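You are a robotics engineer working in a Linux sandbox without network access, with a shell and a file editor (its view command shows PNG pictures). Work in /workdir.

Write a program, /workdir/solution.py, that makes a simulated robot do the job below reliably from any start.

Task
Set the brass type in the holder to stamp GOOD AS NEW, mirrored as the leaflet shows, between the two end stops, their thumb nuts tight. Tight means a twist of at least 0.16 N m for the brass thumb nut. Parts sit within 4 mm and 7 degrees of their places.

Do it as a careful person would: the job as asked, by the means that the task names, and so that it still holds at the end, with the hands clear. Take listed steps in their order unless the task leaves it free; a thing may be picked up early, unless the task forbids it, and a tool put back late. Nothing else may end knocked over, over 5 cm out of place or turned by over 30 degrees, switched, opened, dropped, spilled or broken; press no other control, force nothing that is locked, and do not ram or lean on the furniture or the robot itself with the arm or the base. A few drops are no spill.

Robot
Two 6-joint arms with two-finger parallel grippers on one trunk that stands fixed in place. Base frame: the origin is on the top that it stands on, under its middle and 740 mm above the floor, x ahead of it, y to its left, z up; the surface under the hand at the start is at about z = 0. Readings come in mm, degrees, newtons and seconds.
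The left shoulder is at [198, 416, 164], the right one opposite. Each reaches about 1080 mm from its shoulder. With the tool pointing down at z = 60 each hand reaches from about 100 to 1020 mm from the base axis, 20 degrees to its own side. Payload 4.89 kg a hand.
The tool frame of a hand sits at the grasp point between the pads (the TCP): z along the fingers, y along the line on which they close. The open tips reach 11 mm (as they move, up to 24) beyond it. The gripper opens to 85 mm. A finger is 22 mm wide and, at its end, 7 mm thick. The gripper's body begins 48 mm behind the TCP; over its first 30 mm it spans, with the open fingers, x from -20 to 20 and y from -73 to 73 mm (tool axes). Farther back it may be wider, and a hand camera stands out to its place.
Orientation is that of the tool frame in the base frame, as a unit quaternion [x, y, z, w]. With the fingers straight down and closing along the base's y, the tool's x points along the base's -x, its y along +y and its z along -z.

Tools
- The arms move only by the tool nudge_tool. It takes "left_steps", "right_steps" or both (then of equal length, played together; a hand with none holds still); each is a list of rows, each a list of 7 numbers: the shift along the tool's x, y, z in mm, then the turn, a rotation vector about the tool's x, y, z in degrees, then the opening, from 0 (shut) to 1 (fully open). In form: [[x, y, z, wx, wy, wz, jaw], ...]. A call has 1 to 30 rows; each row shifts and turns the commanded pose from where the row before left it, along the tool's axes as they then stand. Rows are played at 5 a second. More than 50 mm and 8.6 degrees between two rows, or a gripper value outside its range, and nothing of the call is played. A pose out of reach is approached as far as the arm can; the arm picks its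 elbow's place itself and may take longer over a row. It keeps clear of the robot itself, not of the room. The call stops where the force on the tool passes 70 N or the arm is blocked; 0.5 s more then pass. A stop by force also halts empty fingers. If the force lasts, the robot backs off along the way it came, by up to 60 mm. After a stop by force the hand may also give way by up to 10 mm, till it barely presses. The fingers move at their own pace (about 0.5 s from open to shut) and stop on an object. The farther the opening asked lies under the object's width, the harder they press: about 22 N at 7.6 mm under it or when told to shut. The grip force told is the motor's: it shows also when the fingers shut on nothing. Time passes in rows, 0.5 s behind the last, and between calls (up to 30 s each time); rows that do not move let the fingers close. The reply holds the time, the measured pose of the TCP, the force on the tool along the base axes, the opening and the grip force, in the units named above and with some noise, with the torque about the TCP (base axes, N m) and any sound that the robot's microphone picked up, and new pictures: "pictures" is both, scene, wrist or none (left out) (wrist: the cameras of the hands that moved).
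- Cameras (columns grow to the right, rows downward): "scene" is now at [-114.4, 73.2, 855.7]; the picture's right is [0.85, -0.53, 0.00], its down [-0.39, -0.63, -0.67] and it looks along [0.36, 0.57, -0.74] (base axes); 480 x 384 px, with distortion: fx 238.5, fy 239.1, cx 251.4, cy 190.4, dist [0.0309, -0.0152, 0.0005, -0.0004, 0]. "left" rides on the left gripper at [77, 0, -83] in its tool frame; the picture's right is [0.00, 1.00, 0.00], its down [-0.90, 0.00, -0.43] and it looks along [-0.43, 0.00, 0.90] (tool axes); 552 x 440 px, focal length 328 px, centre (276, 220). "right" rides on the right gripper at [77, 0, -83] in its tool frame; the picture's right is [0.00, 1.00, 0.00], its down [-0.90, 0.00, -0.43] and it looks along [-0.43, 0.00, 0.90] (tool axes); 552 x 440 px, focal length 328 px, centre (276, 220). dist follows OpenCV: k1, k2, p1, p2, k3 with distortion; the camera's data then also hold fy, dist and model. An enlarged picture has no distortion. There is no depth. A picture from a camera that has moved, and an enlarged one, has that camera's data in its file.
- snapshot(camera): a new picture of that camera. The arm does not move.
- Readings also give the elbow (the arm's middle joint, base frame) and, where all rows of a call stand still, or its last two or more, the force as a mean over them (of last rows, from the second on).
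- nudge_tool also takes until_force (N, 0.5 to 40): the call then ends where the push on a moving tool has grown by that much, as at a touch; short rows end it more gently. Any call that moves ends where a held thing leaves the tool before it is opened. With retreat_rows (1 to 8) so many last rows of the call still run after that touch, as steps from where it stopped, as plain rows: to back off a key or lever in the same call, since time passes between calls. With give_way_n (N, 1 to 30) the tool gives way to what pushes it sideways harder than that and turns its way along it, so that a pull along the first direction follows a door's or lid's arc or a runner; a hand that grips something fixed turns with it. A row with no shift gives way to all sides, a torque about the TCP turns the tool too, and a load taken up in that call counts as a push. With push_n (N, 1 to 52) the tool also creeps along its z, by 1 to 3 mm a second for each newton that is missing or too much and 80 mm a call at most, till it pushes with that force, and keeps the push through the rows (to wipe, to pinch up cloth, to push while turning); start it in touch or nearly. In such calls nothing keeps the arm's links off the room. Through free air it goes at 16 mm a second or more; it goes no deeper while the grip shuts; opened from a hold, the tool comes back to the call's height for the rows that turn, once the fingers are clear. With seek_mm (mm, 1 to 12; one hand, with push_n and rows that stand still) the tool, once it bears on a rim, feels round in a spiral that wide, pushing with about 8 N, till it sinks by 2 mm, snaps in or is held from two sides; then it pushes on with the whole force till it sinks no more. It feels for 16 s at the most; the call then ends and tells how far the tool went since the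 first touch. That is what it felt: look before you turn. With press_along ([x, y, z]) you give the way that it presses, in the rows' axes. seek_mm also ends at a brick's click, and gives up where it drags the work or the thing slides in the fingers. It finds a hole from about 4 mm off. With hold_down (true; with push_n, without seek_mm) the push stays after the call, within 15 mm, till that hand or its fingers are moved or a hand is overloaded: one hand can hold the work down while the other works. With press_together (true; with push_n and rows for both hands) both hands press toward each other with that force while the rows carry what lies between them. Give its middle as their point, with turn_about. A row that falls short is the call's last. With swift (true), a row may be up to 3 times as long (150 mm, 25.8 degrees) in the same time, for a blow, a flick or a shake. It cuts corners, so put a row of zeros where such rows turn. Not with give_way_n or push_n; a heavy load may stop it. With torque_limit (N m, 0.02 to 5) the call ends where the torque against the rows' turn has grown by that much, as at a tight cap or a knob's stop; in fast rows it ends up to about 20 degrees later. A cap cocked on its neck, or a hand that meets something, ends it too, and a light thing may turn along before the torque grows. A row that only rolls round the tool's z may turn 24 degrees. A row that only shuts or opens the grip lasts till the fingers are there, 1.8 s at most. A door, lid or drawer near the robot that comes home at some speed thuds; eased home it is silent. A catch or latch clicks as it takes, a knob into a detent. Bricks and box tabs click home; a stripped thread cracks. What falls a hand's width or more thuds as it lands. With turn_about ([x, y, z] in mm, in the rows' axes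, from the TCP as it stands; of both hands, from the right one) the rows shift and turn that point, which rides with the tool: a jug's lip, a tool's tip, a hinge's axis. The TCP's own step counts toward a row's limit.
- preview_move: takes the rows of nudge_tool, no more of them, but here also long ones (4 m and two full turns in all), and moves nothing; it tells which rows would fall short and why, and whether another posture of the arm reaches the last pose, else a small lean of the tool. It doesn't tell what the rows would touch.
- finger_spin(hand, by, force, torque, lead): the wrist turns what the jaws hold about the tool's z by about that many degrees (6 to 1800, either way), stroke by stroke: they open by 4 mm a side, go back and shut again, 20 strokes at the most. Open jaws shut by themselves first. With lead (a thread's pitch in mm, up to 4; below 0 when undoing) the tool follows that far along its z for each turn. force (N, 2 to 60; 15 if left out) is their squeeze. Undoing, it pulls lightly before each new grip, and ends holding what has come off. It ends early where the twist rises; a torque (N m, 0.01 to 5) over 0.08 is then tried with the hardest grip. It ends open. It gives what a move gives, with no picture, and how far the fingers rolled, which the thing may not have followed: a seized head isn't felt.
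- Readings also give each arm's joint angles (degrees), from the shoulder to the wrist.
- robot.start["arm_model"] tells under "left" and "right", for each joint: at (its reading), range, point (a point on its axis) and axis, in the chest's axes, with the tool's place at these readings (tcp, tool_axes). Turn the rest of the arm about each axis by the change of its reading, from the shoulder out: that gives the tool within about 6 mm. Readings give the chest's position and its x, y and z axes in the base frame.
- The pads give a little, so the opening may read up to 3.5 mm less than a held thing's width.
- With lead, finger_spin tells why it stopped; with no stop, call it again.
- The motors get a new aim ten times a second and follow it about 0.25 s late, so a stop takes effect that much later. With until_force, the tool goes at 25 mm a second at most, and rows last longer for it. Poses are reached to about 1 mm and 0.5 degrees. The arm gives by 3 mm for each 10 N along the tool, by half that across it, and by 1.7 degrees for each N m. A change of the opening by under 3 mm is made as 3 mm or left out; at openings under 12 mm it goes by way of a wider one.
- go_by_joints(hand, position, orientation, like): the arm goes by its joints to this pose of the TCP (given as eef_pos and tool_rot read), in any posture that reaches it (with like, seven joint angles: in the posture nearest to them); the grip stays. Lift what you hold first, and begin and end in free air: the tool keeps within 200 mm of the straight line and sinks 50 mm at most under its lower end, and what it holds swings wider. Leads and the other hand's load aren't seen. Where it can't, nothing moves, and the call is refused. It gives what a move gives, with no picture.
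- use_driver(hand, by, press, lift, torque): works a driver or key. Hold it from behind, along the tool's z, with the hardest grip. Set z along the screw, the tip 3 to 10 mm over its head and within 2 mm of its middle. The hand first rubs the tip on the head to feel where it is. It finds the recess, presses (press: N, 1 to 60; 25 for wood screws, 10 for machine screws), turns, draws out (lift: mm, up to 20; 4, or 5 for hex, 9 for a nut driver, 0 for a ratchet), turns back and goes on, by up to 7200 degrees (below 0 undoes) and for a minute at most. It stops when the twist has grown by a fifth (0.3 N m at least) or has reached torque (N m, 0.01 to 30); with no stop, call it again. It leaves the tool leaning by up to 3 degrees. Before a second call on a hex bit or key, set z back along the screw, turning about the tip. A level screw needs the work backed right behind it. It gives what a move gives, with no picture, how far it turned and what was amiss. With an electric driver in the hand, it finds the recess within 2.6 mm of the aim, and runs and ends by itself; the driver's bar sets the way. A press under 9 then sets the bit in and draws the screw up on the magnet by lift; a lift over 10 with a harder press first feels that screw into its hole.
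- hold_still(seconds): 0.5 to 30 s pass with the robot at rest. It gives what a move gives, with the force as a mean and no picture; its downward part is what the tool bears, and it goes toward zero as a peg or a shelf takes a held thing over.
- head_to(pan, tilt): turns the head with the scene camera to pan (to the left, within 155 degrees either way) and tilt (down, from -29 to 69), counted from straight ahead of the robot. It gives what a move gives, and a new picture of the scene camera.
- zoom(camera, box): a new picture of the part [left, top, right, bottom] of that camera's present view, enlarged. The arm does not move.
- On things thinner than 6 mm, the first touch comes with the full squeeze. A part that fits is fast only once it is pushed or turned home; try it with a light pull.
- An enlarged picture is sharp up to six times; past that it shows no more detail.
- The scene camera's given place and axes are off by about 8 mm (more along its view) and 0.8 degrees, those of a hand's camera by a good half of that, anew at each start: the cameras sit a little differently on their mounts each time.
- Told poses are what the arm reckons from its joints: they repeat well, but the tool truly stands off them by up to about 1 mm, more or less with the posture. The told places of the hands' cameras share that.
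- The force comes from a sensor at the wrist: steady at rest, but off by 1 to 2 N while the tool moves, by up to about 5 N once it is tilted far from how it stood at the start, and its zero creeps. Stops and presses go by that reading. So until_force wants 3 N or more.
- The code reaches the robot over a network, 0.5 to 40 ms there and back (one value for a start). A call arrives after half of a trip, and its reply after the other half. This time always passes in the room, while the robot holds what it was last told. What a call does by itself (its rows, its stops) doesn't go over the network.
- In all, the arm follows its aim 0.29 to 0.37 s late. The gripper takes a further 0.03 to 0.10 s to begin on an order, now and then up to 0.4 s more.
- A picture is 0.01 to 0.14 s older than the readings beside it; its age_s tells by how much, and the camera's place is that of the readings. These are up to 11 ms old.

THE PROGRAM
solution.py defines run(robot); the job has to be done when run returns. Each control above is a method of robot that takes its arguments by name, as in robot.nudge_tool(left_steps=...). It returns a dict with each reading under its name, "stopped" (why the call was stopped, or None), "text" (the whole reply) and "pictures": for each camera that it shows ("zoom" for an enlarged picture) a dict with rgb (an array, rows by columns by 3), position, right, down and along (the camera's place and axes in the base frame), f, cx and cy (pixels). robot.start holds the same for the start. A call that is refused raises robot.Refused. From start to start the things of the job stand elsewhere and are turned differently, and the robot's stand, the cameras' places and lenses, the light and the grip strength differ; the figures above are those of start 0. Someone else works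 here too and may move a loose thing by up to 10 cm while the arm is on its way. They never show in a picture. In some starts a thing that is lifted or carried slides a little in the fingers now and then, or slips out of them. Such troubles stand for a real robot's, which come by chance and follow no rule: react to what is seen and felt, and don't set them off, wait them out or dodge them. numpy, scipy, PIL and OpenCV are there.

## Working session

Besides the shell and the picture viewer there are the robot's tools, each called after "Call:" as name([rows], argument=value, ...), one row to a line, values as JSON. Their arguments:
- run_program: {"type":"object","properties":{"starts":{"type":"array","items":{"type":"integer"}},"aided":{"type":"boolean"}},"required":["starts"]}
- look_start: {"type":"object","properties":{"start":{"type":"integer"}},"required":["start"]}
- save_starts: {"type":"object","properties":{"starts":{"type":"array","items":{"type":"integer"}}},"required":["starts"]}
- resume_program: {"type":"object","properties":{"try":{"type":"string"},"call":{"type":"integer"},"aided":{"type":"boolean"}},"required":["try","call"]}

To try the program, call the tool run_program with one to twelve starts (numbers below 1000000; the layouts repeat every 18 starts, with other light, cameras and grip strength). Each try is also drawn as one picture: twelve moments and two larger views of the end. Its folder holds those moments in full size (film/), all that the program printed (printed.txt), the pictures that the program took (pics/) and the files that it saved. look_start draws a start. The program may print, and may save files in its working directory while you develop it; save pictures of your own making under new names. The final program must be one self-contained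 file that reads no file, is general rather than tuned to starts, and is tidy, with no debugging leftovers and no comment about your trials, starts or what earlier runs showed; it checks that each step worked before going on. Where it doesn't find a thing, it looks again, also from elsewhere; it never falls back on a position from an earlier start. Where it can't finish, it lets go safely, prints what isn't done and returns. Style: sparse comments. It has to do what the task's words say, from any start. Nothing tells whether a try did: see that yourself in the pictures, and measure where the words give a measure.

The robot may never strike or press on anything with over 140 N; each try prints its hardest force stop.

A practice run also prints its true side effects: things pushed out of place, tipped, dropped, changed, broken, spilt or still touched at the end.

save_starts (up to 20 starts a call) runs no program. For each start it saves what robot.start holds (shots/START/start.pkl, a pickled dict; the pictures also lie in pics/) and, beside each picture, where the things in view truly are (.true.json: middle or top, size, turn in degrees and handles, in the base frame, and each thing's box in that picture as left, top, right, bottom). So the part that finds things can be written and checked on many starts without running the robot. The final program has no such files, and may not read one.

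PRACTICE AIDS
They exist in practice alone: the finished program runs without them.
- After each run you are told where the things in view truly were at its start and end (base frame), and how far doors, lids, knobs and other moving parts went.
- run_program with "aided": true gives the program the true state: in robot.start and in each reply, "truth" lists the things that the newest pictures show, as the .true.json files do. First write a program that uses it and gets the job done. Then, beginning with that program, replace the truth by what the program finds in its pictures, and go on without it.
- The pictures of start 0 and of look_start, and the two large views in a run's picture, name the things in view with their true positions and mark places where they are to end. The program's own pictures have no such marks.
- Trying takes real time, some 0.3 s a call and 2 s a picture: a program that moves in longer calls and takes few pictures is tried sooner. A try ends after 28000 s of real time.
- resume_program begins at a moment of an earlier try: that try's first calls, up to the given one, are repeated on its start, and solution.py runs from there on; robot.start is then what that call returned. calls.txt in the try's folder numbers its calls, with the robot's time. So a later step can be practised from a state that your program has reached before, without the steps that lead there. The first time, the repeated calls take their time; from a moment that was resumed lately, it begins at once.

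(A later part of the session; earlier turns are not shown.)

Call:
run_program(starts=[195,196,197,198,199,200,202])

```text
start 195: the program ran to its end; ended at 1196 s after 752 calls; force stops 0; side effects: none; picture: runs/058_start195/film.png
truly, at the start (base frame, mm): letter g type middle [226.0, 609.0, 20.0], turned 161.0 degrees; letter o type middle [151.0, 131.0, 20.0], turned -115.0 degrees; letter o type middle [257.0, 656.0, 20.0], turned -79.0 degrees; letter d type middle [236.0, 137.0, 20.0], turned -129.0 degrees; letter a type middle [155.0, 647.0, 20.0], turned 108.0 degrees; letter s type middle [249.0, 86.0, 20.0], turned -115.0 degrees; blank type space middle [446.0, 339.0, 10.0], turned 23.0 degrees; letter e type middle [209.0, 91.0, 20.0], turned 35.0 degrees; letter w type middle [215.0, 654.0, 20.0], turned -121.0 degrees; black end stop middle [450.0, 197.0, 6.0], turned -78.0 degrees; black end stop middle [415.0, 494.0, 6.0], turned 82.0 degrees; brass thumb nut middle [435.0, 294.0, 6.0], turned -76.0 degrees; brass thumb nut middle [434.0, 391.0, 6.0], turned 170.0 degrees; knurled cap nut middle [269.0, 823.0, 15.0], turned -90.0 degrees; brass binding bar middle [349.0, 823.0, 12.0], turned -90.0 degrees; knurled cap nut middle [199.0, 823.0, 15.0], turned -90.0 degrees
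truly, at the end (base frame, mm): letter g type middle [309.0, 265.0, 34.0], turned -90.0 degrees; letter o type middle [309.0, 284.0, 34.0], turned -90.0 degrees; letter o type middle [309.0, 304.0, 34.0], turned 90.0 degrees; letter d type middle [309.0, 323.0, 34.0], turned -90.0 degrees; blank type space middle [309.0, 382.0, 32.0], turned 90.0 degrees; letter a type middle [309.0, 353.0, 34.0], turned -90.0 degrees; letter s type middle [309.0, 369.0, 34.0], turned -90.0 degrees; blank type space middle [309.0, 338.0, 32.0], turned 90.0 degrees; letter n type middle [309.0, 396.0, 34.0], turned -90.0 degrees; letter e type middle [309.0, 412.0, 34.0], turned -90.0 degrees; letter w type middle [309.0, 432.0, 34.0], turned -90.0 degrees; black end stop middle [309.0, 230.0, 27.0], turned -90.0 degrees; black end stop middle [309.0, 470.0, 28.0], turned 90.0 degrees; brass thumb nut middle [309.0, 483.0, 38.0], turned -1.0 degrees; brass thumb nut middle [309.0, 217.0, 38.0], turned -123.0 degrees; letter l type middle [321.0, 113.0, 20.0], turned -115.0 degrees

start 196: the program ran to its end; ended at 1477 s after 963 calls; force stops 0; side effects: none; picture: runs/058_start196/film.png
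truly, at the start (base frame, mm): letter g type middle [165.0, 769.0, 20.0], turned -63.0 degrees; letter o type middle [266.0, 317.0, 20.0], turned -47.0 degrees; letter o type middle [188.0, 841.0, 20.0], turned -63.0 degrees; letter d type middle [312.0, 397.0, 20.0], turned 38.0 degrees; blank type space middle [411.0, 627.0, 10.0], turned 40.0 degrees; letter a type middle [92.0, 792.0, 20.0], turned -63.0 degrees; letter s type middle [363.0, 336.0, 20.0], turned -76.0 degrees; blank type space middle [323.0, 562.0, 10.0], turned -25.0 degrees; letter n type middle [117.0, 744.0, 20.0], turned -63.0 degrees; letter e type middle [311.0, 323.0, 20.0], turned -76.0 degrees; letter w type middle [140.0, 817.0, 20.0], turned -63.0 degrees; black end stop middle [417.0, 495.0, 6.0], turned -111.0 degrees; black end stop middle [369.0, 721.0, 6.0], turned 9.0 degrees; brass thumb nut middle [367.0, 508.0, 6.0], turned 164.0 degrees; brass thumb nut middle [366.0, 567.0, 6.0], turned -77.0 degrees; leaflet middle [583.0, -40.0, 133.0], turned -90.0 degrees
truly, at the end (base frame, mm): letter g type middle [259.0, 514.0, 34.0], turned -90.0 degrees; letter o type middle [259.0, 554.0, 34.0], turned -90.0 degrees; letter o type middle [259.0, 534.0, 34.0], turned -90.0 degrees; letter d type middle [259.0, 573.0, 34.0], turned -90.0 degrees; blank type space middle [259.0, 588.0, 32.0], turned 90.0 degrees; letter a type middle [259.0, 603.0, 34.0], turned -90.0 degrees; letter s type middle [259.0, 618.0, 34.0], turned -90.0 degrees; blank type space middle [259.0, 631.0, 32.0], turned 90.0 degrees; letter w type middle [259.0, 681.0, 34.0], turned -90.0 degrees; black end stop middle [260.0, 720.0, 27.0], turned 90.0 degrees; type board middle [331.0, 355.0, 6.0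], turned -76.0 degrees; leaflet middle [557.0, 710.0, 133.0], turned -88.0 degrees; type board middle [176.0, 806.0, 6.0], turned -64.0 degrees; dark heel lift middle [319.0, 206.0, 5.0], turned -80.0 degrees; cracked heel lift middle [229.0, 206.0, 5.0], turned -78.0 degrees; pale heel lift middle [319.0, 121.0, 5.0], turned -88.0 degrees

start 197: the program ran to its end; ended at 1435 s after 922 calls; force stops 0; side effects: none; picture: runs/058_start197/film.png
truly, at the start (base frame, mm): letter g type middle [238.0, 343.0, 20.0], turned 0.0 degrees; letter o type middle [245.0, -193.0, 20.0], turned -83.0 degrees; letter o type middle [270.0, 403.0, 20.0], turned -63.0 degrees; letter d type middle [292.0, -133.0, 20.0], turned -83.0 degrees; blank type space middle [293.0, -8.0, 18.0], turned 26.0 degrees; letter s type middle [352.0, -180.0, 20.0], turned -83.0 degrees; blank type space middle [186.0, 152.0, 10.0], turned 41.0 degrees; letter n type middle [199.0, 305.0, 20.0], turned -63.0 degrees; letter e type middle [299.0, -187.0, 20.0], turned -83.0 degrees; letter w type middle [222.0, 378.0, 20.0], turned -63.0 degrees; black end stop middle [427.0, 110.0, 6.0], turned -73.0 degrees; black end stop middle [342.0, 194.0, 6.0], turned 77.0 degrees; brass thumb nut middle [331.0, 61.0, 6.0], turned -110.0 degrees; brass thumb nut middle [346.0, 109.0, 6.0], turned 112.0 degrees; leaflet middle [582.0, 143.0, 133.0], turned -89.0 degrees; letter l type middle [400.0, -120.0, 20.0], turned -83.0 degrees
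truly, at the end (base frame, mm): letter g type middle [259.0, 14.0, 34.0], turned -90.0 degrees; letter o type middle [259.0, 34.0, 34.0], turned -90.0 degrees; letter o type middle [259.0, 54.0, 34.0], turned -90.0 degrees; letter d type middle [259.0, 73.0, 34.0], turned -90.0 degrees; blank type space middle [259.0, 131.0, 32.0], turned -91.0 degrees; letter a type middle [259.0, 103.0, 34.0], turned -90.0 degrees; letter s type middle [259.0, 118.0, 34.0], turned -90.0 degrees; blank type space middle [259.0, 88.0, 32.0], turned 90.0 degrees; letter n type middle [259.0, 145.0, 34.0], turned -90.0 degrees; letter e type middle [259.0, 161.0, 34.0], turned -90.0 degrees; letter w type middle [259.0, 181.0, 34.0], turned -90.0 degrees; black end stop middle [259.0, 220.0, 28.0], turned 90.0 degrees; black end stop middle [259.0, -20.0, 28.0], turned -90.0 degrees; brass thumb nut middle [259.0, -33.0, 38.0], turned -40.0 degrees; brass thumb nut middle [259.0, 233.0, 38.0], turned -157.0 degrees; letter l type middle [400.0, -120.0, 20.0], turned -83.0 degrees

start 198: the program ran to its end; ended at 1542 s after 1028 calls; force stops 0; side effects: none; picture: runs/058_start198/film.png
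truly, at the start (base frame, mm): letter g type middle [169.0, 789.0, 20.0], turned -104.0 degrees; letter o type middle [246.0, 329.0, 20.0], turned -95.0 degrees; letter o type middle [210.0, 873.0, 20.0], turned -77.0 degrees; letter d type middle [314.0, 387.0, 20.0], turned 144.0 degrees; blank type space middle [163.0, 686.0, 10.0], turned 113.0 degrees; letter a type middle [105.0, 848.0, 20.0], turned -77.0 degrees; letter s type middle [354.0, 319.0, 20.0], turned -95.0 degrees; blank type space middle [331.0, 664.0, 10.0], turned 149.0 degrees; letter n type middle [118.0, 796.0, 20.0], turned -77.0 degrees; letter e type middle [300.0, 324.0, 20.0], turned -95.0 degrees; letter w type middle [158.0, 861.0, 20.0], turned -77.0 degrees; black end stop middle [361.0, 748.0, 6.0], turned 92.0 degrees; brass thumb nut middle [367.0, 538.0, 6.0], turned -95.0 degrees; brass thumb nut middle [347.0, 619.0, 6.0], turned 45.0 degrees; leaflet middle [583.0, -40.0, 133.0], turned -90.0 degrees; black rubber heel tip middle [409.0, 121.0, 5.0], turned -90.0 degrees
truly, at the end (base frame, mm): letter g type middle [259.0, 514.0, 34.0], turned -90.0 degrees; letter o type middle [259.0, 534.0, 34.0], turned 90.0 degrees; letter o type middle [260.0, 554.0, 34.0], turned -90.0 degrees; letter d type middle [259.0, 573.0, 34.0], turned -90.0 degrees; blank type space middle [259.0, 632.0, 32.0], turned 90.0 degrees; letter a type middle [259.0, 603.0, 34.0], turned -90.0 degrees; letter s type middle [259.0, 619.0, 34.0], turned -90.0 degrees; blank type space middle [259.0, 588.0, 32.0], turned -90.0 degrees; letter n type middle [259.0, 646.0, 34.0], turned -90.0 degrees; black end stop middle [260.0, 720.0, 28.0], turned 90.0 degrees; brass thumb nut middle [259.0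, 733.0, 38.0], turned -31.0 degrees; type board middle [329.0, 348.0, 6.0], turned -95.0 degrees; leaflet middle [535.0, 695.0, 133.0], turned -85.0 degrees; dark heel lift middle [319.0, 206.0, 5.0], turned -80.0 degrees; type board middle [191.0, 841.0, 6.0], turned -77.0 degrees; cracked heel lift middle [229.0, 206.0, 5.0], turned -78.0 degrees

start 199: the program ran to its end; ended at 1337 s after 842 calls; force stops 0; side effects: none; picture: runs/058_start199/film.png
truly, at the start (base frame, mm): letter g type middle [321.0, 410.0, 20.0], turned -78.0 degrees; letter o type middle [193.0, -152.0, 20.0], turned -84.0 degrees; letter o type middle [363.0, 474.0, 20.0], turned -78.0 degrees; letter d type middle [260.0, -105.0, 20.0], turned -66.0 degrees; letter s type middle [301.0, -140.0, 20.0], turned -84.0 degrees; letter n type middle [282.0, 406.0, 20.0], turned -82.0 degrees; letter e type middle [247.0, -146.0, 20.0], turned -84.0 degrees; black end stop middle [453.0, -13.0, 6.0], turned 9.0 degrees; black end stop middle [401.0, 225.0, 6.0], turned 116.0 degrees; brass thumb nut middle [448.0, 104.0, 6.0], turned -82.0 degrees; brass thumb nut middle [391.0, 74.0, 6.0], turned 97.0 degrees; leaflet middle [607.0, 228.0, 133.0], turned -93.0 degrees; black rubber heel tip middle [459.0, -329.0, 5.0], turned -90.0 degrees; dark heel lift middle [369.0, -244.0, 5.0], turned -80.0 degrees; leaflet middle [633.0, -490.0, 133.0], turned -90.0 degrees; type board middle [342.0, 442.0, 6.0], turned -78.0 degrees
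truly, at the end (base frame, mm): letter g type middle [309.0, 64.0, 34.0], turned -90.0 degrees; letter o type middle [309.0, 105.0, 34.0], turned -90.0 degrees; letter o type middle [309.0, 85.0, 34.0], turned 90.0 degrees; letter d type middle [309.0, 124.0, 34.0], turned -90.0 degrees; blank type space middle [309.0, 182.0, 32.0], turned -90.0 degrees; letter a type middle [309.0, 154.0, 34.0], turned -90.0 degrees; letter s type middle [309.0, 169.0, 34.0], turned -90.0 degrees; blank type space middle [309.0, 139.0, 32.0], turned -90.0 degrees; letter n type middle [309.0, 196.0, 34.0], turned -90.0 degrees; letter w type middle [309.0, 231.0, 34.0], turned -90.0 degrees; black end stop middle [309.0, 30.0, 27.0], turned -90.0 degrees; black end stop middle [309.0, 270.0, 27.0], turned 90.0 degrees; brass thumb nut middle [309.0, 283.0, 38.0], turned 29.0 degrees; brass thumb nut middle [309.0, 17.0, 38.0], turned -138.0 degrees; letter l type middle [348.0, -80.0, 20.0], turned -84.0 degrees; type board middle [271.0, -116.0, 6.0], turned -84.0 degrees

start 200: the program ran to its end; ended at 1071 s after 579 calls; force stops 0; side effects: none; picture: runs/058_start200/film.png
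truly, at the start (base frame, mm): letter g type middle [275.0, 330.0, 20.0], turned -87.0 degrees; letter o type middle [187.0, -163.0, 20.0], turned -36.0 degrees; letter o type middle [326.0, 387.0, 20.0], turned -87.0 degrees; letter d type middle [249.0, -105.0, 20.0], turned -99.0 degrees; blank type space middle [410.0, 131.0, 10.0], turned 6.0 degrees; letter s type middle [295.0, -167.0, 20.0], turned -99.0 degrees; blank type space middle [396.0, 43.0, 10.0], turned -168.0 degrees; letter n type middle [221.0, 327.0, 20.0], turned -87.0 degrees; letter e type middle [241.0, -158.0, 20.0], turned -99.0 degrees; letter w type middle [272.0, 384.0, 20.0], turned -87.0 degrees; black end stop middle [358.0, -17.0, 6.0], turned 18.0 degrees; black end stop middle [397.0, 227.0, 6.0], turned 66.0 degrees; brass thumb nut middle [346.0, 58.0, 6.0], turned 28.0 degrees; brass thumb nut middle [332.0, 152.0, 6.0], turned -83.0 degrees; letter l type middle [356.0, -122.0, 20.0], turned -99.0 degrees; leaflet middle [583.0, 100.0, 133.0], turned -90.0 degrees
truly, at the end (base frame, mm): letter g type middle [259.0, 15.0, 34.0], turned -90.0 degrees; letter o type middle [259.0, 34.0, 34.0], turned 90.0 degrees; letter o type middle [259.0, 54.0, 34.0], turned -90.0 degrees; letter d type middle [259.0, 73.0, 34.0], turned -90.0 degrees; blank type space middle [259.0, 88.0, 32.0], turned 90.0 degrees; letter a type middle [259.0, 103.0, 34.0], turned -90.0 degrees; letter s type middle [259.0, 118.0, 34.0], turned -90.0 degrees; blank type space middle [259.0, 131.0, 32.0], turned -90.0 degrees; letter n type middle [259.0, 146.0, 34.0], turned -90.0 degrees; letter e type middle [259.0, 161.0, 34.0], turned -90.0 degrees; letter w type middle [259.0, 181.0, 34.0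], turned -90.0 degrees; black end stop middle [259.0, -20.0, 28.0], turned -90.0 degrees; black end stop middle [259.0, 220.0, 28.0], turned 90.0 degrees; brass thumb nut middle [259.0, -33.0, 38.0], turned 113.0 degrees; brass thumb nut middle [259.0, 233.0, 38.0], turned -34.0 degrees; letter l type middle [356.0, -122.0, 20.0], turned -99.0 degrees

start 202: the program ran to its end; ended at 2271 s after 1399 calls; force stops 0; side effects: none; picture: runs/058_start202/film.png
truly, at the start (base frame, mm): letter g type middle [245.0, 352.0, 20.0], turned -124.0 degrees; letter o type middle [209.0, -161.0, 20.0], turned 130.0 degrees; letter o type middle [306.0, 427.0, 20.0], turned -88.0 degrees; letter d type middle [254.0, -96.0, 20.0], turned -87.0 degrees; blank type space middle [434.0, 493.0, 10.0], turned 159.0 degrees; letter a type middle [216.0, 422.0, 20.0], turned -170.0 degrees; letter s type middle [311.0, -147.0, 20.0], turned -87.0 degrees; blank type space middle [201.0, 67.0, 10.0], turned -31.0 degrees; letter n type middle [201.0, 368.0, 20.0], turned -88.0 degrees; letter e type middle [257.0, -149.0, 20.0], turned -87.0 degrees; letter w type middle [252.0, 424.0, 20.0], turned -88.0 degrees; black end stop middle [416.0, 25.0, 6.0], turned -88.0 degrees; black end stop middle [390.0, 282.0, 6.0], turned 138.0 degrees; brass thumb nut middle [399.0, 120.0, 6.0], turned -21.0 degrees; brass thumb nut middle [405.0, 221.0, 6.0], turned 14.0 degrees; leaflet middle [549.0, 249.0, 133.0], turned -90.0 degrees
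truly, at the end (base frame, mm): letter g type middle [309.0, 64.0, 34.0], turned -90.0 degrees; letter o type middle [310.0, 104.0, 34.0], turned -90.0 degrees; letter o type middle [309.0, 84.0, 34.0], turned -90.0 degrees; letter d type middle [309.0, 123.0, 34.0], turned -90.0 degrees; blank type space middle [309.0, 182.0, 32.0], turned 90.0 degrees; letter a type middle [309.0, 153.0, 34.0], turned -90.0 degrees; letter s type middle [309.0, 169.0, 34.0], turned -90.0 degrees; blank type space middle [309.0, 139.0, 32.0], turned 90.0 degrees; letter n type middle [309.0, 196.0, 34.0], turned -90.0 degrees; letter e type middle [309.0, 213.0, 36.0], turned -90.0 degrees; letter w type middle [252.0, 424.0, 20.0], turned -88.0 degrees; black end stop middle [309.0, 29.0, 27.0], turned -91.0 degrees; black end stop middle [390.0, 282.0, 6.0], turned 138.0 degrees; brass thumb nut middle [309.0, 17.0, 38.0], turned 33.0 degrees; brass thumb nut middle [455.0, 177.0, 6.0], turned 142.0 degrees; letter i type middle [308.0, 373.0, 20.0], turned -88.0 degrees
```

```bash
cd /workdir/dev; ls; wc -l src/*.py; wc -l ../runs/058_start202/log.txt; cat mk.sh
```

```text
ba0.py
cal.py
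cal_008_start2.pkl
cal_008_start5.pkl
cal_008_start8.pkl
dbg.py
ed.py
ends.py
final_029.py
final_055.py
fing.py
fing2.py
geo.py
gly.pkl
gly.py
gly2.py
gly3.py
glyphs.txt
lg.sh
lib.py
loc_a.txt
loc_b.txt
m1.png
m2.png
mk.sh
mont.py
o1.txt
o2.txt
polys.pkl
show.py
src
src_bak_024
src_bak_027
src_bak_032
src_bak_037
src_bak_041
src_bak_045
src_bak_054
t1.py
t10.py
t11.py
t12.py
t13.py
t14.py
t15.py
t16.py
t17.py
t18.py
t19.py
t2.py
t20.py
t21.py
t22.py
t23.py
t24.py
t25.py
t26.py
t27.py
t28.py
t3.py
t4.py
t40.py
t41.py
t42.py
t43.py
t44.py
t44b.py
t45.py
t46.py
t47.py
t48.py
t49.py
t5.py
t6.py
t7.py
t8.py
t9.py
t_lean.py
v.py
x0.py
x1.py
x10.py
x11.py
x12.py
x13.py
x14.py
x2.py
x3.py
x4.py
x5.py
x6.py
x7.py
x8.py
x9.py
    78 src/a_base.py
   263 src/b_view.py
   252 src/c_arm.py
    85 src/d_holder.py
    78 src/e_calib.py
   371 src/f_parts.py
    82 src/f_search.py
   235 src/g_plan.py
   238 src/h_bench.py
   469 src/i_job.py
  2151 total
371 ../runs/058_start202/log.txt
#!/bin/sh
cd /workdir/dev; if [ "$1" = final ]; then cat src/*.py > ../solution.py; else cat src/*.py dbg.py $1 > ../solution.py; fi; python3 -m py_compile ../solution.py; wc -l ../solution.py
```

```bash
cd /workdir; cut -c1-260 runs/058_start202/log.txt | tail -n 120
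```

```text
1246 locate v213-216 [310.5 212.8  36. ] nut(312.6,212.5,30.4|-44 h25 s0.16) tilt 75
1246 search E [309.5 212.8  67.5] -> E(310.5,212.8,36.0|-0 h31 s1.00)
1246 FAILED plan no hand gets at the E at [311. 213.  36.]
1246 PRINT no hand gets at the E at [311. 213.  36.]
1299 locate v225-228 [310.3 213.5  35. ] E(310.8,212.8,36.0|-181 h31 s0.84) tilt 146
1299 locate v225-228 [310.8 212.8  36. ] space(309.8,214.3,38.2|-1 h29 s0.39) tilt 142
1299 locate v225-228 [310.8 212.8  36. ] nut(311.4,212.9,32.7|-85 h25 s0.17) tilt 77
1299 search E [310.5 212.8  36. ] -> E(310.8,212.8,36.0|-181 h31 s1.00)
1299 FAILED plan no hand gets at the E at [311. 213.  36.]
1299 PRINT no hand gets at the E at [311. 213.  36.]
1354 locate v237-240 [309.7 213.5  35. ] E(309.1,212.9,36.1|-0 h30 s0.81) tilt 124
1354 locate v237-240 [309.1 212.9  36.1] space(309.5,213.6,39.6|-177 h29 s0.41) tilt 39
1354 locate v237-240 [309.1 212.9  36.1] nut(311.7,213.2,33.7|-217 h25 s0.22) tilt 78
1354 search E [310.8 212.8  36. ] -> E(309.1,212.9,36.1|-0 h30 s1.00)
1354 FAILED plan no hand gets at the E at [309. 213.  36.]
1354 PRINT no hand gets at the E at [309. 213.  36.]
1407 locate v249-252 [309.7 213.1  35. ] E(309.4,213.0,36.2|-0 h30 s0.83) tilt 124
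1407 locate v249-252 [309.4 213.   36.2] space(309.7,213.0,38.7|-6 h29 s0.34) tilt 141
1407 locate v249-252 [309.4 213.   36.2] nut(311.6,213.2,33.1|-83 h25 s0.21) tilt 77
1407 search E [309.1 212.9  36.1] -> E(309.4,213.0,36.2|-0 h30 s1.00)
1407 FAILED plan no hand gets at the E at [309. 213.  36.]
1407 PRINT no hand gets at the E at [309. 213.  36.]
1462 locate v261-264 [309.5 213.1  35. ] E(309.2,212.8,35.9|-180 h30 s0.82) tilt 124
1462 locate v261-264 [309.2 212.8  35.9] space(309.7,213.4,38.0|-177 h29 s0.30) tilt 60
1462 locate v261-264 [309.2 212.8  35.9] nut(312.1,212.8,33.5|-212 h25 s0.19) tilt 76
1462 search E [309.4 213.   36.2] -> E(309.2,212.8,35.9|-180 h30 s1.00)
1462 FAILED plan no hand gets at the E at [309. 213.  36.]
1462 PRINT no hand gets at the E at [309. 213.  36.]
1512 locate v273-276 [309.9 212.8  35. ] E(309.3,212.9,36.2|-180 h30 s0.85) tilt 124
1512 locate v273-276 [309.3 212.9  36.2] space(309.7,213.6,39.4|-179 h29 s0.36) tilt 39
1512 locate v273-276 [309.3 212.9  36.2] nut(311.2,213.0,32.8|-99 h25 s0.17) tilt 78
1512 search E [309.2 212.8  35.9] -> E(309.3,212.9,36.2|-180 h30 s1.00)
1512 FAILED plan no hand gets at the E at [309. 213.  36.]
1512 PRINT no hand gets at the E at [309. 213.  36.]
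1561 locate v285-288 [309.3 213.9  35. ] E(310.7,213.0,36.0|-180 h31 s0.84) tilt 146
1561 locate v285-288 [310.7 213.   36. ] space(308.9,213.4,38.5|-175 h29 s0.36) tilt 34
1561 locate v285-288 [310.7 213.   36. ] nut(311.7,213.2,33.1|-86 h25 s0.21) tilt 77
1561 search E [309.3 212.9  36.2] -> E(310.7,213.0,36.0|-180 h31 s1.00)
1561 FAILED plan no hand gets at the E at [311. 213.  36.]
1561 PRINT no hand gets at the E at [311. 213.  36.]
1614 locate v297-300 [310.2 213.4  35. ] E(309.2,212.8,36.2|-1 h30 s0.84) tilt 124
1614 locate v297-300 [309.2 212.8  36.2] space(308.8,213.2,38.4|-177 h29 s0.36) tilt 147
1614 locate v297-300 [309.2 212.8  36.2] nut(311.7,212.8,33.0|49 h25 s0.20) tilt 77
1614 search E [310.7 213.   36. ] -> E(309.2,212.8,36.2|-1 h30 s1.00)
1614 FAILED plan no hand gets at the E at [309. 213.  36.]
1614 PRINT no hand gets at the E at [309. 213.  36.]
1666 locate v309-312 [309.6 213.3  35. ] E(309.2,213.0,36.0|-181 h30 s0.80) tilt 124
1666 locate v309-312 [309.2 213.   36. ] space(309.0,213.4,38.2|-177 h29 s0.33) tilt 34
1666 locate v309-312 [309.2 213.   36. ] nut(312.4,212.8,33.7|-67 h25 s0.19) tilt 77
1666 search E [309.2 212.8  36.2] -> E(309.2,213.0,36.0|-181 h30 s1.00)
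1666 FAILED plan no hand gets at the E at [309. 213.  36.]
1666 PRINT no hand gets at the E at [309. 213.  36.]
1717 locate v321-324 [309.5 213.2  35. ] E(310.5,212.8,36.0|-180 h31 s0.82) tilt 146
1717 locate v321-324 [310.5 212.8  36. ] space(309.6,214.5,37.6|-180 h28 s0.45) tilt 144
1717 locate v321-324 [310.5 212.8  36. ] nut(311.4,213.1,33.3|-86 h25 s0.20) tilt 78
1717 search E [309.2 213.   36. ] -> E(310.5,212.8,36.0|-180 h31 s1.00)
1717 FAILED plan no hand gets at the E at [311. 213.  36.]
1717 PRINT no hand gets at the E at [311. 213.  36.]
1769 locate v333-336 [309.7 213.7  35. ] E(309.2,213.0,36.3|-1 h31 s0.81) tilt 124
1769 locate v333-336 [309.2 213.   36.3] space(309.5,214.4,37.7|-181 h28 s0.36) tilt 146
1769 locate v333-336 [309.2 213.   36.3] nut(311.7,212.8,33.5|80 h25 s0.21) tilt 76
1769 search E [310.5 212.8  36. ] -> E(309.2,213.0,36.3|-1 h31 s1.00)
1769 FAILED plan no hand gets at the E at [309. 213.  36.]
1769 PRINT no hand gets at the E at [309. 213.  36.]
1822 locate v345-348 [309.4 213.4  35. ] E(309.3,212.9,36.2|-180 h30 s0.85) tilt 124
1822 locate v345-348 [309.3 212.9  36.2] space(309.7,214.3,38.4|-181 h29 s0.35) tilt 38
1822 locate v345-348 [309.3 212.9  36.2] nut(311.9,213.1,32.7|73 h25 s0.20) tilt 76
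1822 search E [309.2 213.   36.3] -> E(309.3,212.9,36.2|-180 h30 s1.00)
1822 FAILED plan no hand gets at the E at [309. 213.  36.]
1822 PRINT no hand gets at the E at [309. 213.  36.]
1878 locate v357-360 [309.5 213.6  35. ] E(310.6,212.9,35.8|-1 h31 s0.81) tilt 146
1878 locate v357-360 [310.6 212.9  35.8] space(309.6,213.2,38.7|-175 h29 s0.36) tilt 142
1878 locate v357-360 [310.6 212.9  35.8] nut(311.7,213.0,33.2|-267 h25 s0.18) tilt 76
1878 search E [309.3 212.9  36.2] -> E(310.6,212.9,35.8|-1 h31 s1.00)
1878 FAILED plan no hand gets at the E at [311. 213.  36.]
1878 PRINT no hand gets at the E at [311. 213.  36.]
1937 locate v369-372 [310.1 213.8  35. ] E(309.2,212.9,36.3|-180 h30 s0.81) tilt 124
1937 locate v369-372 [309.2 212.9  36.3] space(309.8,214.3,38.4|-181 h29 s0.38) tilt 142
1937 locate v369-372 [309.2 212.9  36.3] nut(311.6,212.9,33.6|-266 h25 s0.21) tilt 76
1937 search E [310.6 212.9  35.8] -> E(309.2,212.9,36.3|-180 h30 s1.00)
1937 FAILED plan no hand gets at the E at [309. 213.  36.]
1937 PRINT no hand gets at the E at [309. 213.  36.]
1990 locate v381-384 [309.7 213.8  35. ] E(309.2,213.0,36.0|-180 h31 s0.83) tilt 125
1990 locate v381-384 [309.2 213.   36. ] space(309.0,213.5,37.6|4 h29 s0.39) tilt 34
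1990 locate v381-384 [309.2 213.   36. ] nut(311.7,213.2,33.3|76 h25 s0.23) tilt 77
1990 search E [309.2 212.9  36.3] -> E(309.2,213.0,36.0|-180 h31 s1.00)
1990 FAILED plan no hand gets at the E at [309. 213.  36.]
1990 PRINT no hand gets at the E at [309. 213.  36.]
2040 locate v393-396 [309.7 213.   35. ] E(309.1,212.9,36.0|-0 h30 s0.84) tilt 124
2040 locate v393-396 [309.1 212.9  36. ] space(308.8,213.3,38.5|-177 h29 s0.35) tilt 147
2040 locate v393-396 [309.1 212.9  36. ] nut(313.0,212.6,32.6|68 h25 s0.20) tilt 75
2040 search E [309.2 213.   36. ] -> E(309.1,212.9,36.0|-0 h30 s1.00)
2040 FAILED plan no hand gets at the E at [309. 213.  36.]
2040 PRINT no hand gets at the E at [309. 213.  36.]
2091 locate v405-408 [309.6 213.6  35. ] E(309.2,212.8,36.4|-180 h30 s0.82) tilt 124
2091 locate v405-408 [309.2 212.8  36.4] space(309.5,214.3,37.8|-0 h27 s0.43) tilt 147
2091 locate v405-408 [309.2 212.8  36.4] nut(311.7,213.0,33.1|-99 h25 s0.20) tilt 77
2091 search E [309.1 212.9  36. ] -> E(309.2,212.8,36.4|-180 h30 s1.00)
2091 FAILED plan no hand gets at the E at [309. 213.  36.]
2091 PRINT no hand gets at the E at [309. 213.  36.]
2146 locate v417-420 [309.6 213.3  35. ] E(309.2,213.1,36.4|-0 h31 s0.83) tilt 124
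2146 locate v417-420 [309.2 213.1  36.4] space(309.0,213.2,38.4|-176 h29 s0.38) tilt 146
2146 locate v417-420 [309.2 213.1  36.4] nut(310.4,212.6,37.2|-253 h25 s0.20) tilt 76
2146 search E [309.2 212.8  36.4] -> E(309.2,213.1,36.4|-0 h31 s1.00)
2146 FAILED plan no hand gets at the E at [309. 213.  36.]
2146 PRINT no hand gets at the E at [309. 213.  36.]
2200 locate v429-432 [309.8 213.6  35. ] E(309.2,212.9,36.3|-0 h30 s0.82) tilt 124
2200 locate v429-432 [309.2 212.9  36.3] space(309.5,213.4,38.7|-176 h29 s0.34) tilt 142
2200 locate v429-432 [309.2 212.9  36.3] nut(311.7,213.3,33.4|-55 h25 s0.20) tilt 79
2200 search E [309.2 213.1  36.4] -> E(309.2,212.9,36.3|-0 h30 s1.00)
2200 FAILED plan no hand gets at the E at [309. 213.  36.]
2200 PRINT no hand gets at the E at [309. 213.  36.]
2252 locate v441-444 [309.2 213.7  35. ] E(310.6,212.9,36.0|-1 h31 s0.82) tilt 146
2252 locate v441-444 [310.6 212.9  36. ] space(310.6,212.4,39.2|-5 h30 s0.38) tilt 125
2252 locate v441-444 [310.6 212.9  36. ] nut(312.3,212.4,30.6|-135 h25 s0.19) tilt 76
2252 search E [309.2 212.9  36.3] -> E(310.6,212.9,36.0|-1 h31 s1.00)
2252 FAILED plan no hand gets at the E at [311. 213.  36.]
2252 PRINT no hand gets at the E at [311. 213.  36.]
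2252 PRINT the E could not be set; not set: E, W, stop, nut
2271 end real 3441.0 445
```

```bash
cd /workdir; cut -c1-240 runs/058_start202/log.txt | awk '$1>=880 && $1<=1250' | tail -n 70
```

```text
 986 search S [390.1 150.   26.5] -> S(383.9,149.4,11.4|-182 h23 s1.00)
 986 plan left  (383.6,143.9,36.3|268,0.0) 33.0 -> (310.0,174.7,58.3|90,0.0) 
 993 look v167 S(383.9,149.4,11.4|-182 h23 s1.00) -> S(383.3,149.4,11.3|-183 h23 s0.91)
 993 plan left  (383.0,143.9,36.3|267,0.0) 33.0 -> (310.0,174.7,58.3|90,0.0) 
 998 took v168 20.7 [-5.5 -0.  24.9] s0.85 [-0.   0.1 -0.1]
1008 held [-5.   0.  24.3] s0.67 [ 0.5  0.  -0.6  0.   0.   0. ]
1008 holder v169 [309.4 149.7   0. ] 0.1 share 0.96 [ 0.3 -0.   0.2 -0. ]
1014 lower 0.7 [0.  0.1 0.7] [ 0.6 -1.4  0.9]
1018 released (309.0,173.8,59.4|90,0.1)
1020 check v170 True S(309.1,168.3,33.6|-0 h23 s0.79) [-0.2 -0.4  0.1 -0.  -0.  -0.3]
1020 == step 9space
1020 plan left  (428.5,495.6,36.3|161,0.0) 33.0 -> (310.0,188.9,58.3|90,0.0) 
1023 look v171 space(434.6,493.5,9.4|71 h19 s0.97) -> space(435.1,493.1,8.7|69 h19 s0.91)
1023 plan left  (429.0,495.4,36.3|159,0.0) 33.0 -> (310.0,188.9,58.3|90,0.0) 
1028 took v172 20.7 [-7.  -0.  26.2] s0.99 [-0.4  0.  -0.5]
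1034 held [-7.4 -0.  27.3] s0.46 [-0.4 -0.   1.1 -0.  -0.6  0. ]
1034 holder v173 [309.5 149.7   0. ] 0.1 share 0.98 [ 0.1 -0.   0.  -0. ]
1041 lower -0.7 [ 0.1 -0.2 -0.7] [ 1.1 -1.1  1.3]
1044 released (309.2,189.3,58.6|90,0.3)
1046 check v174 True space(309.3,182.0,30.3|0 h19 s0.82) [-0.1  0.1 -1.2 -0.  -0.   0.2]
1046 == step 10N
1046 plan right  (200.6,373.1,44.3|-88,0.0) 33.0 -> (310.0,201.0,58.3|-90,0.0) 
1059 parked left
1068 look v175 N(200.8,368.7,19.7|2 h23 s0.92) -> N(195.0,367.6,19.2|-3 h23 s0.91)
1068 plan right  (195.2,372.1,44.3|267,0.0) 33.0 -> (310.0,201.0,58.3|-90,0.0) 
1068 bar right (195.2,372.1,44.3|267,0.0)
1068 plan right  (195.2,372.1,44.3|87,0.0) 33.0 -> (310.0,201.0,58.3|90,0.0) 
1068 bar right (195.2,372.1,44.3|87,0.0)
1068 plan right  (195.0,367.6,46.7|-3,0.0) 28.0 -> (390.1,100.3,39.0|270,-0.0) DETOUR
1073 look v176 N(195.0,367.6,19.2|-3 h23 s0.91) -> N(194.7,367.3,19.3|-3 h23 s0.91)
1073 plan right  (194.7,367.3,46.8|-3,0.0) 28.0 -> (390.1,100.3,39.0|270,-0.0) DETOUR
1079 took v177 16.0 [-0.3 -0.  28. ] s0.91 [-0.2 -0.1 -0. ]
1080 STOP stopped in row 4 (right hand): the held thing left the tool; the commanded pose is now the measured one
1080 PRINT the N slipped out of the fingers
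1098 parked right
1111 search N [194.8 368.   63.4] -> N(195.9,366.7,19.7|-3 h23 s1.00)
1111 plan left  (207.5,366.0,44.6|-3,-25.0) 28.0 -> (390.1,88.7,36.4|270,-25.0) DETOUR
1121 look v186 N(195.9,366.7,19.7|-3 h23 s1.00) -> N(195.0,366.6,19.9|-3 h23 s1.00)
1121 plan left  (206.6,365.9,44.8|-3,-25.0) 28.0 -> (390.1,88.7,36.4|270,-25.0) DETOUR
1126 took v187 16.0 [-0.  -0.  28.1] s0.54 [0.  0.1 0.1]
1139 released (390.7,88.5,37.0|270,-25.1)
1140 plan left  (395.1,100.4,36.3|180,0.0) 33.0 -> (310.0,201.0,58.3|-90,0.0) 
1146 look v189 N(390.6,100.4,11.5|-90 h23 s1.00) -> N(391.3,100.5,10.8|-90 h23 s0.88)
1146 plan left  (395.8,100.5,36.3|180,0.0) 33.0 -> (310.0,201.0,58.3|-90,0.0) 
1151 took v190 20.7 [ 4.  0. 25.] s0.81 [-0.1 -0.  -0.2]
1152 FORCED DROP [384.6 146.7  92.1]
1156 PRINT the N slipped out of the fingers
1165 search N [378.4 154.9  67. ] -> N(384.8,137.5,11.4|-69 h23 s1.00)
1165 plan left  (389.0,139.1,36.3|201,0.0) 33.0 -> (310.0,201.0,58.3|-90,0.0) 
1172 look v199 N(384.8,137.5,11.4|-69 h23 s1.00) -> N(384.6,137.6,10.9|-67 h23 s0.90)
1172 plan left  (388.7,139.3,36.3|203,0.0) 33.0 -> (310.0,201.0,58.3|-90,0.0) 
1178 took v200 20.7 [ 5.3  0.  24.5] s0.87 [-0.1  0.1 -0.3]
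1182 held [ 4.9  0.  25.2] s0.63 [-0.4  0.   0.7 -0.   0.7  0. ]
1182 holder v201 [309.5 149.7   0. ] 0.1 share 0.99 [ 0.  0. -0.  0.]
1190 lower -0.3 [-0.3  0.  -0.3] [ 1.5 -0.3  1.6]
1193 released (309.1,200.7,58.6|-90,-1.0)
1195 check v202 True N(309.1,196.2,33.0|1 h23 s0.90) [-0.3  0.2 -0.5 -0.   0.   0.4]
1195 == step 11E
1195 plan left  (258.1,-144.0,44.3|92,0.0) 33.0 -> (310.0,217.2,58.3|90,0.0) 
1203 look v203 E(258.3,-149.0,20.6|2 h23 s0.62) -> E(257.1,-150.1,19.5|3 h23 s0.79)
1203 plan left  (256.8,-145.1,44.3|93,0.0) 33.0 -> (310.0,217.2,58.3|90,0.0) 
1208 took v204 20.7 [-4.6  0.  25.3] s0.77 [-0.  -0.1 -0. ]
1213 FORCED DROP [310.  217.2  92.3]
1215 PRINT the E slipped out of the fingers
1246 locate v213-216 [309.3 213.4  35. ] E(310.5,212.8,36.0|-0 h31 s0.83) tilt 147
1246 locate v213-216 [310.5 212.8  36. ] space(309.7,213.9,39.1|-180 h29 s0.37) tilt 38
1246 locate v213-216 [310.5 212.8  36. ] nut(312.6,212.5,30.4|-44 h25 s0.16) tilt 75
1246 search E [309.5 212.8  67.5] -> E(310.5,212.8,36.0|-0 h31 s1.00)
1246 FAILED plan no hand gets at the E at [311. 213.  36.]
1246 PRINT no hand gets at the E at [311. 213.  36.]
```

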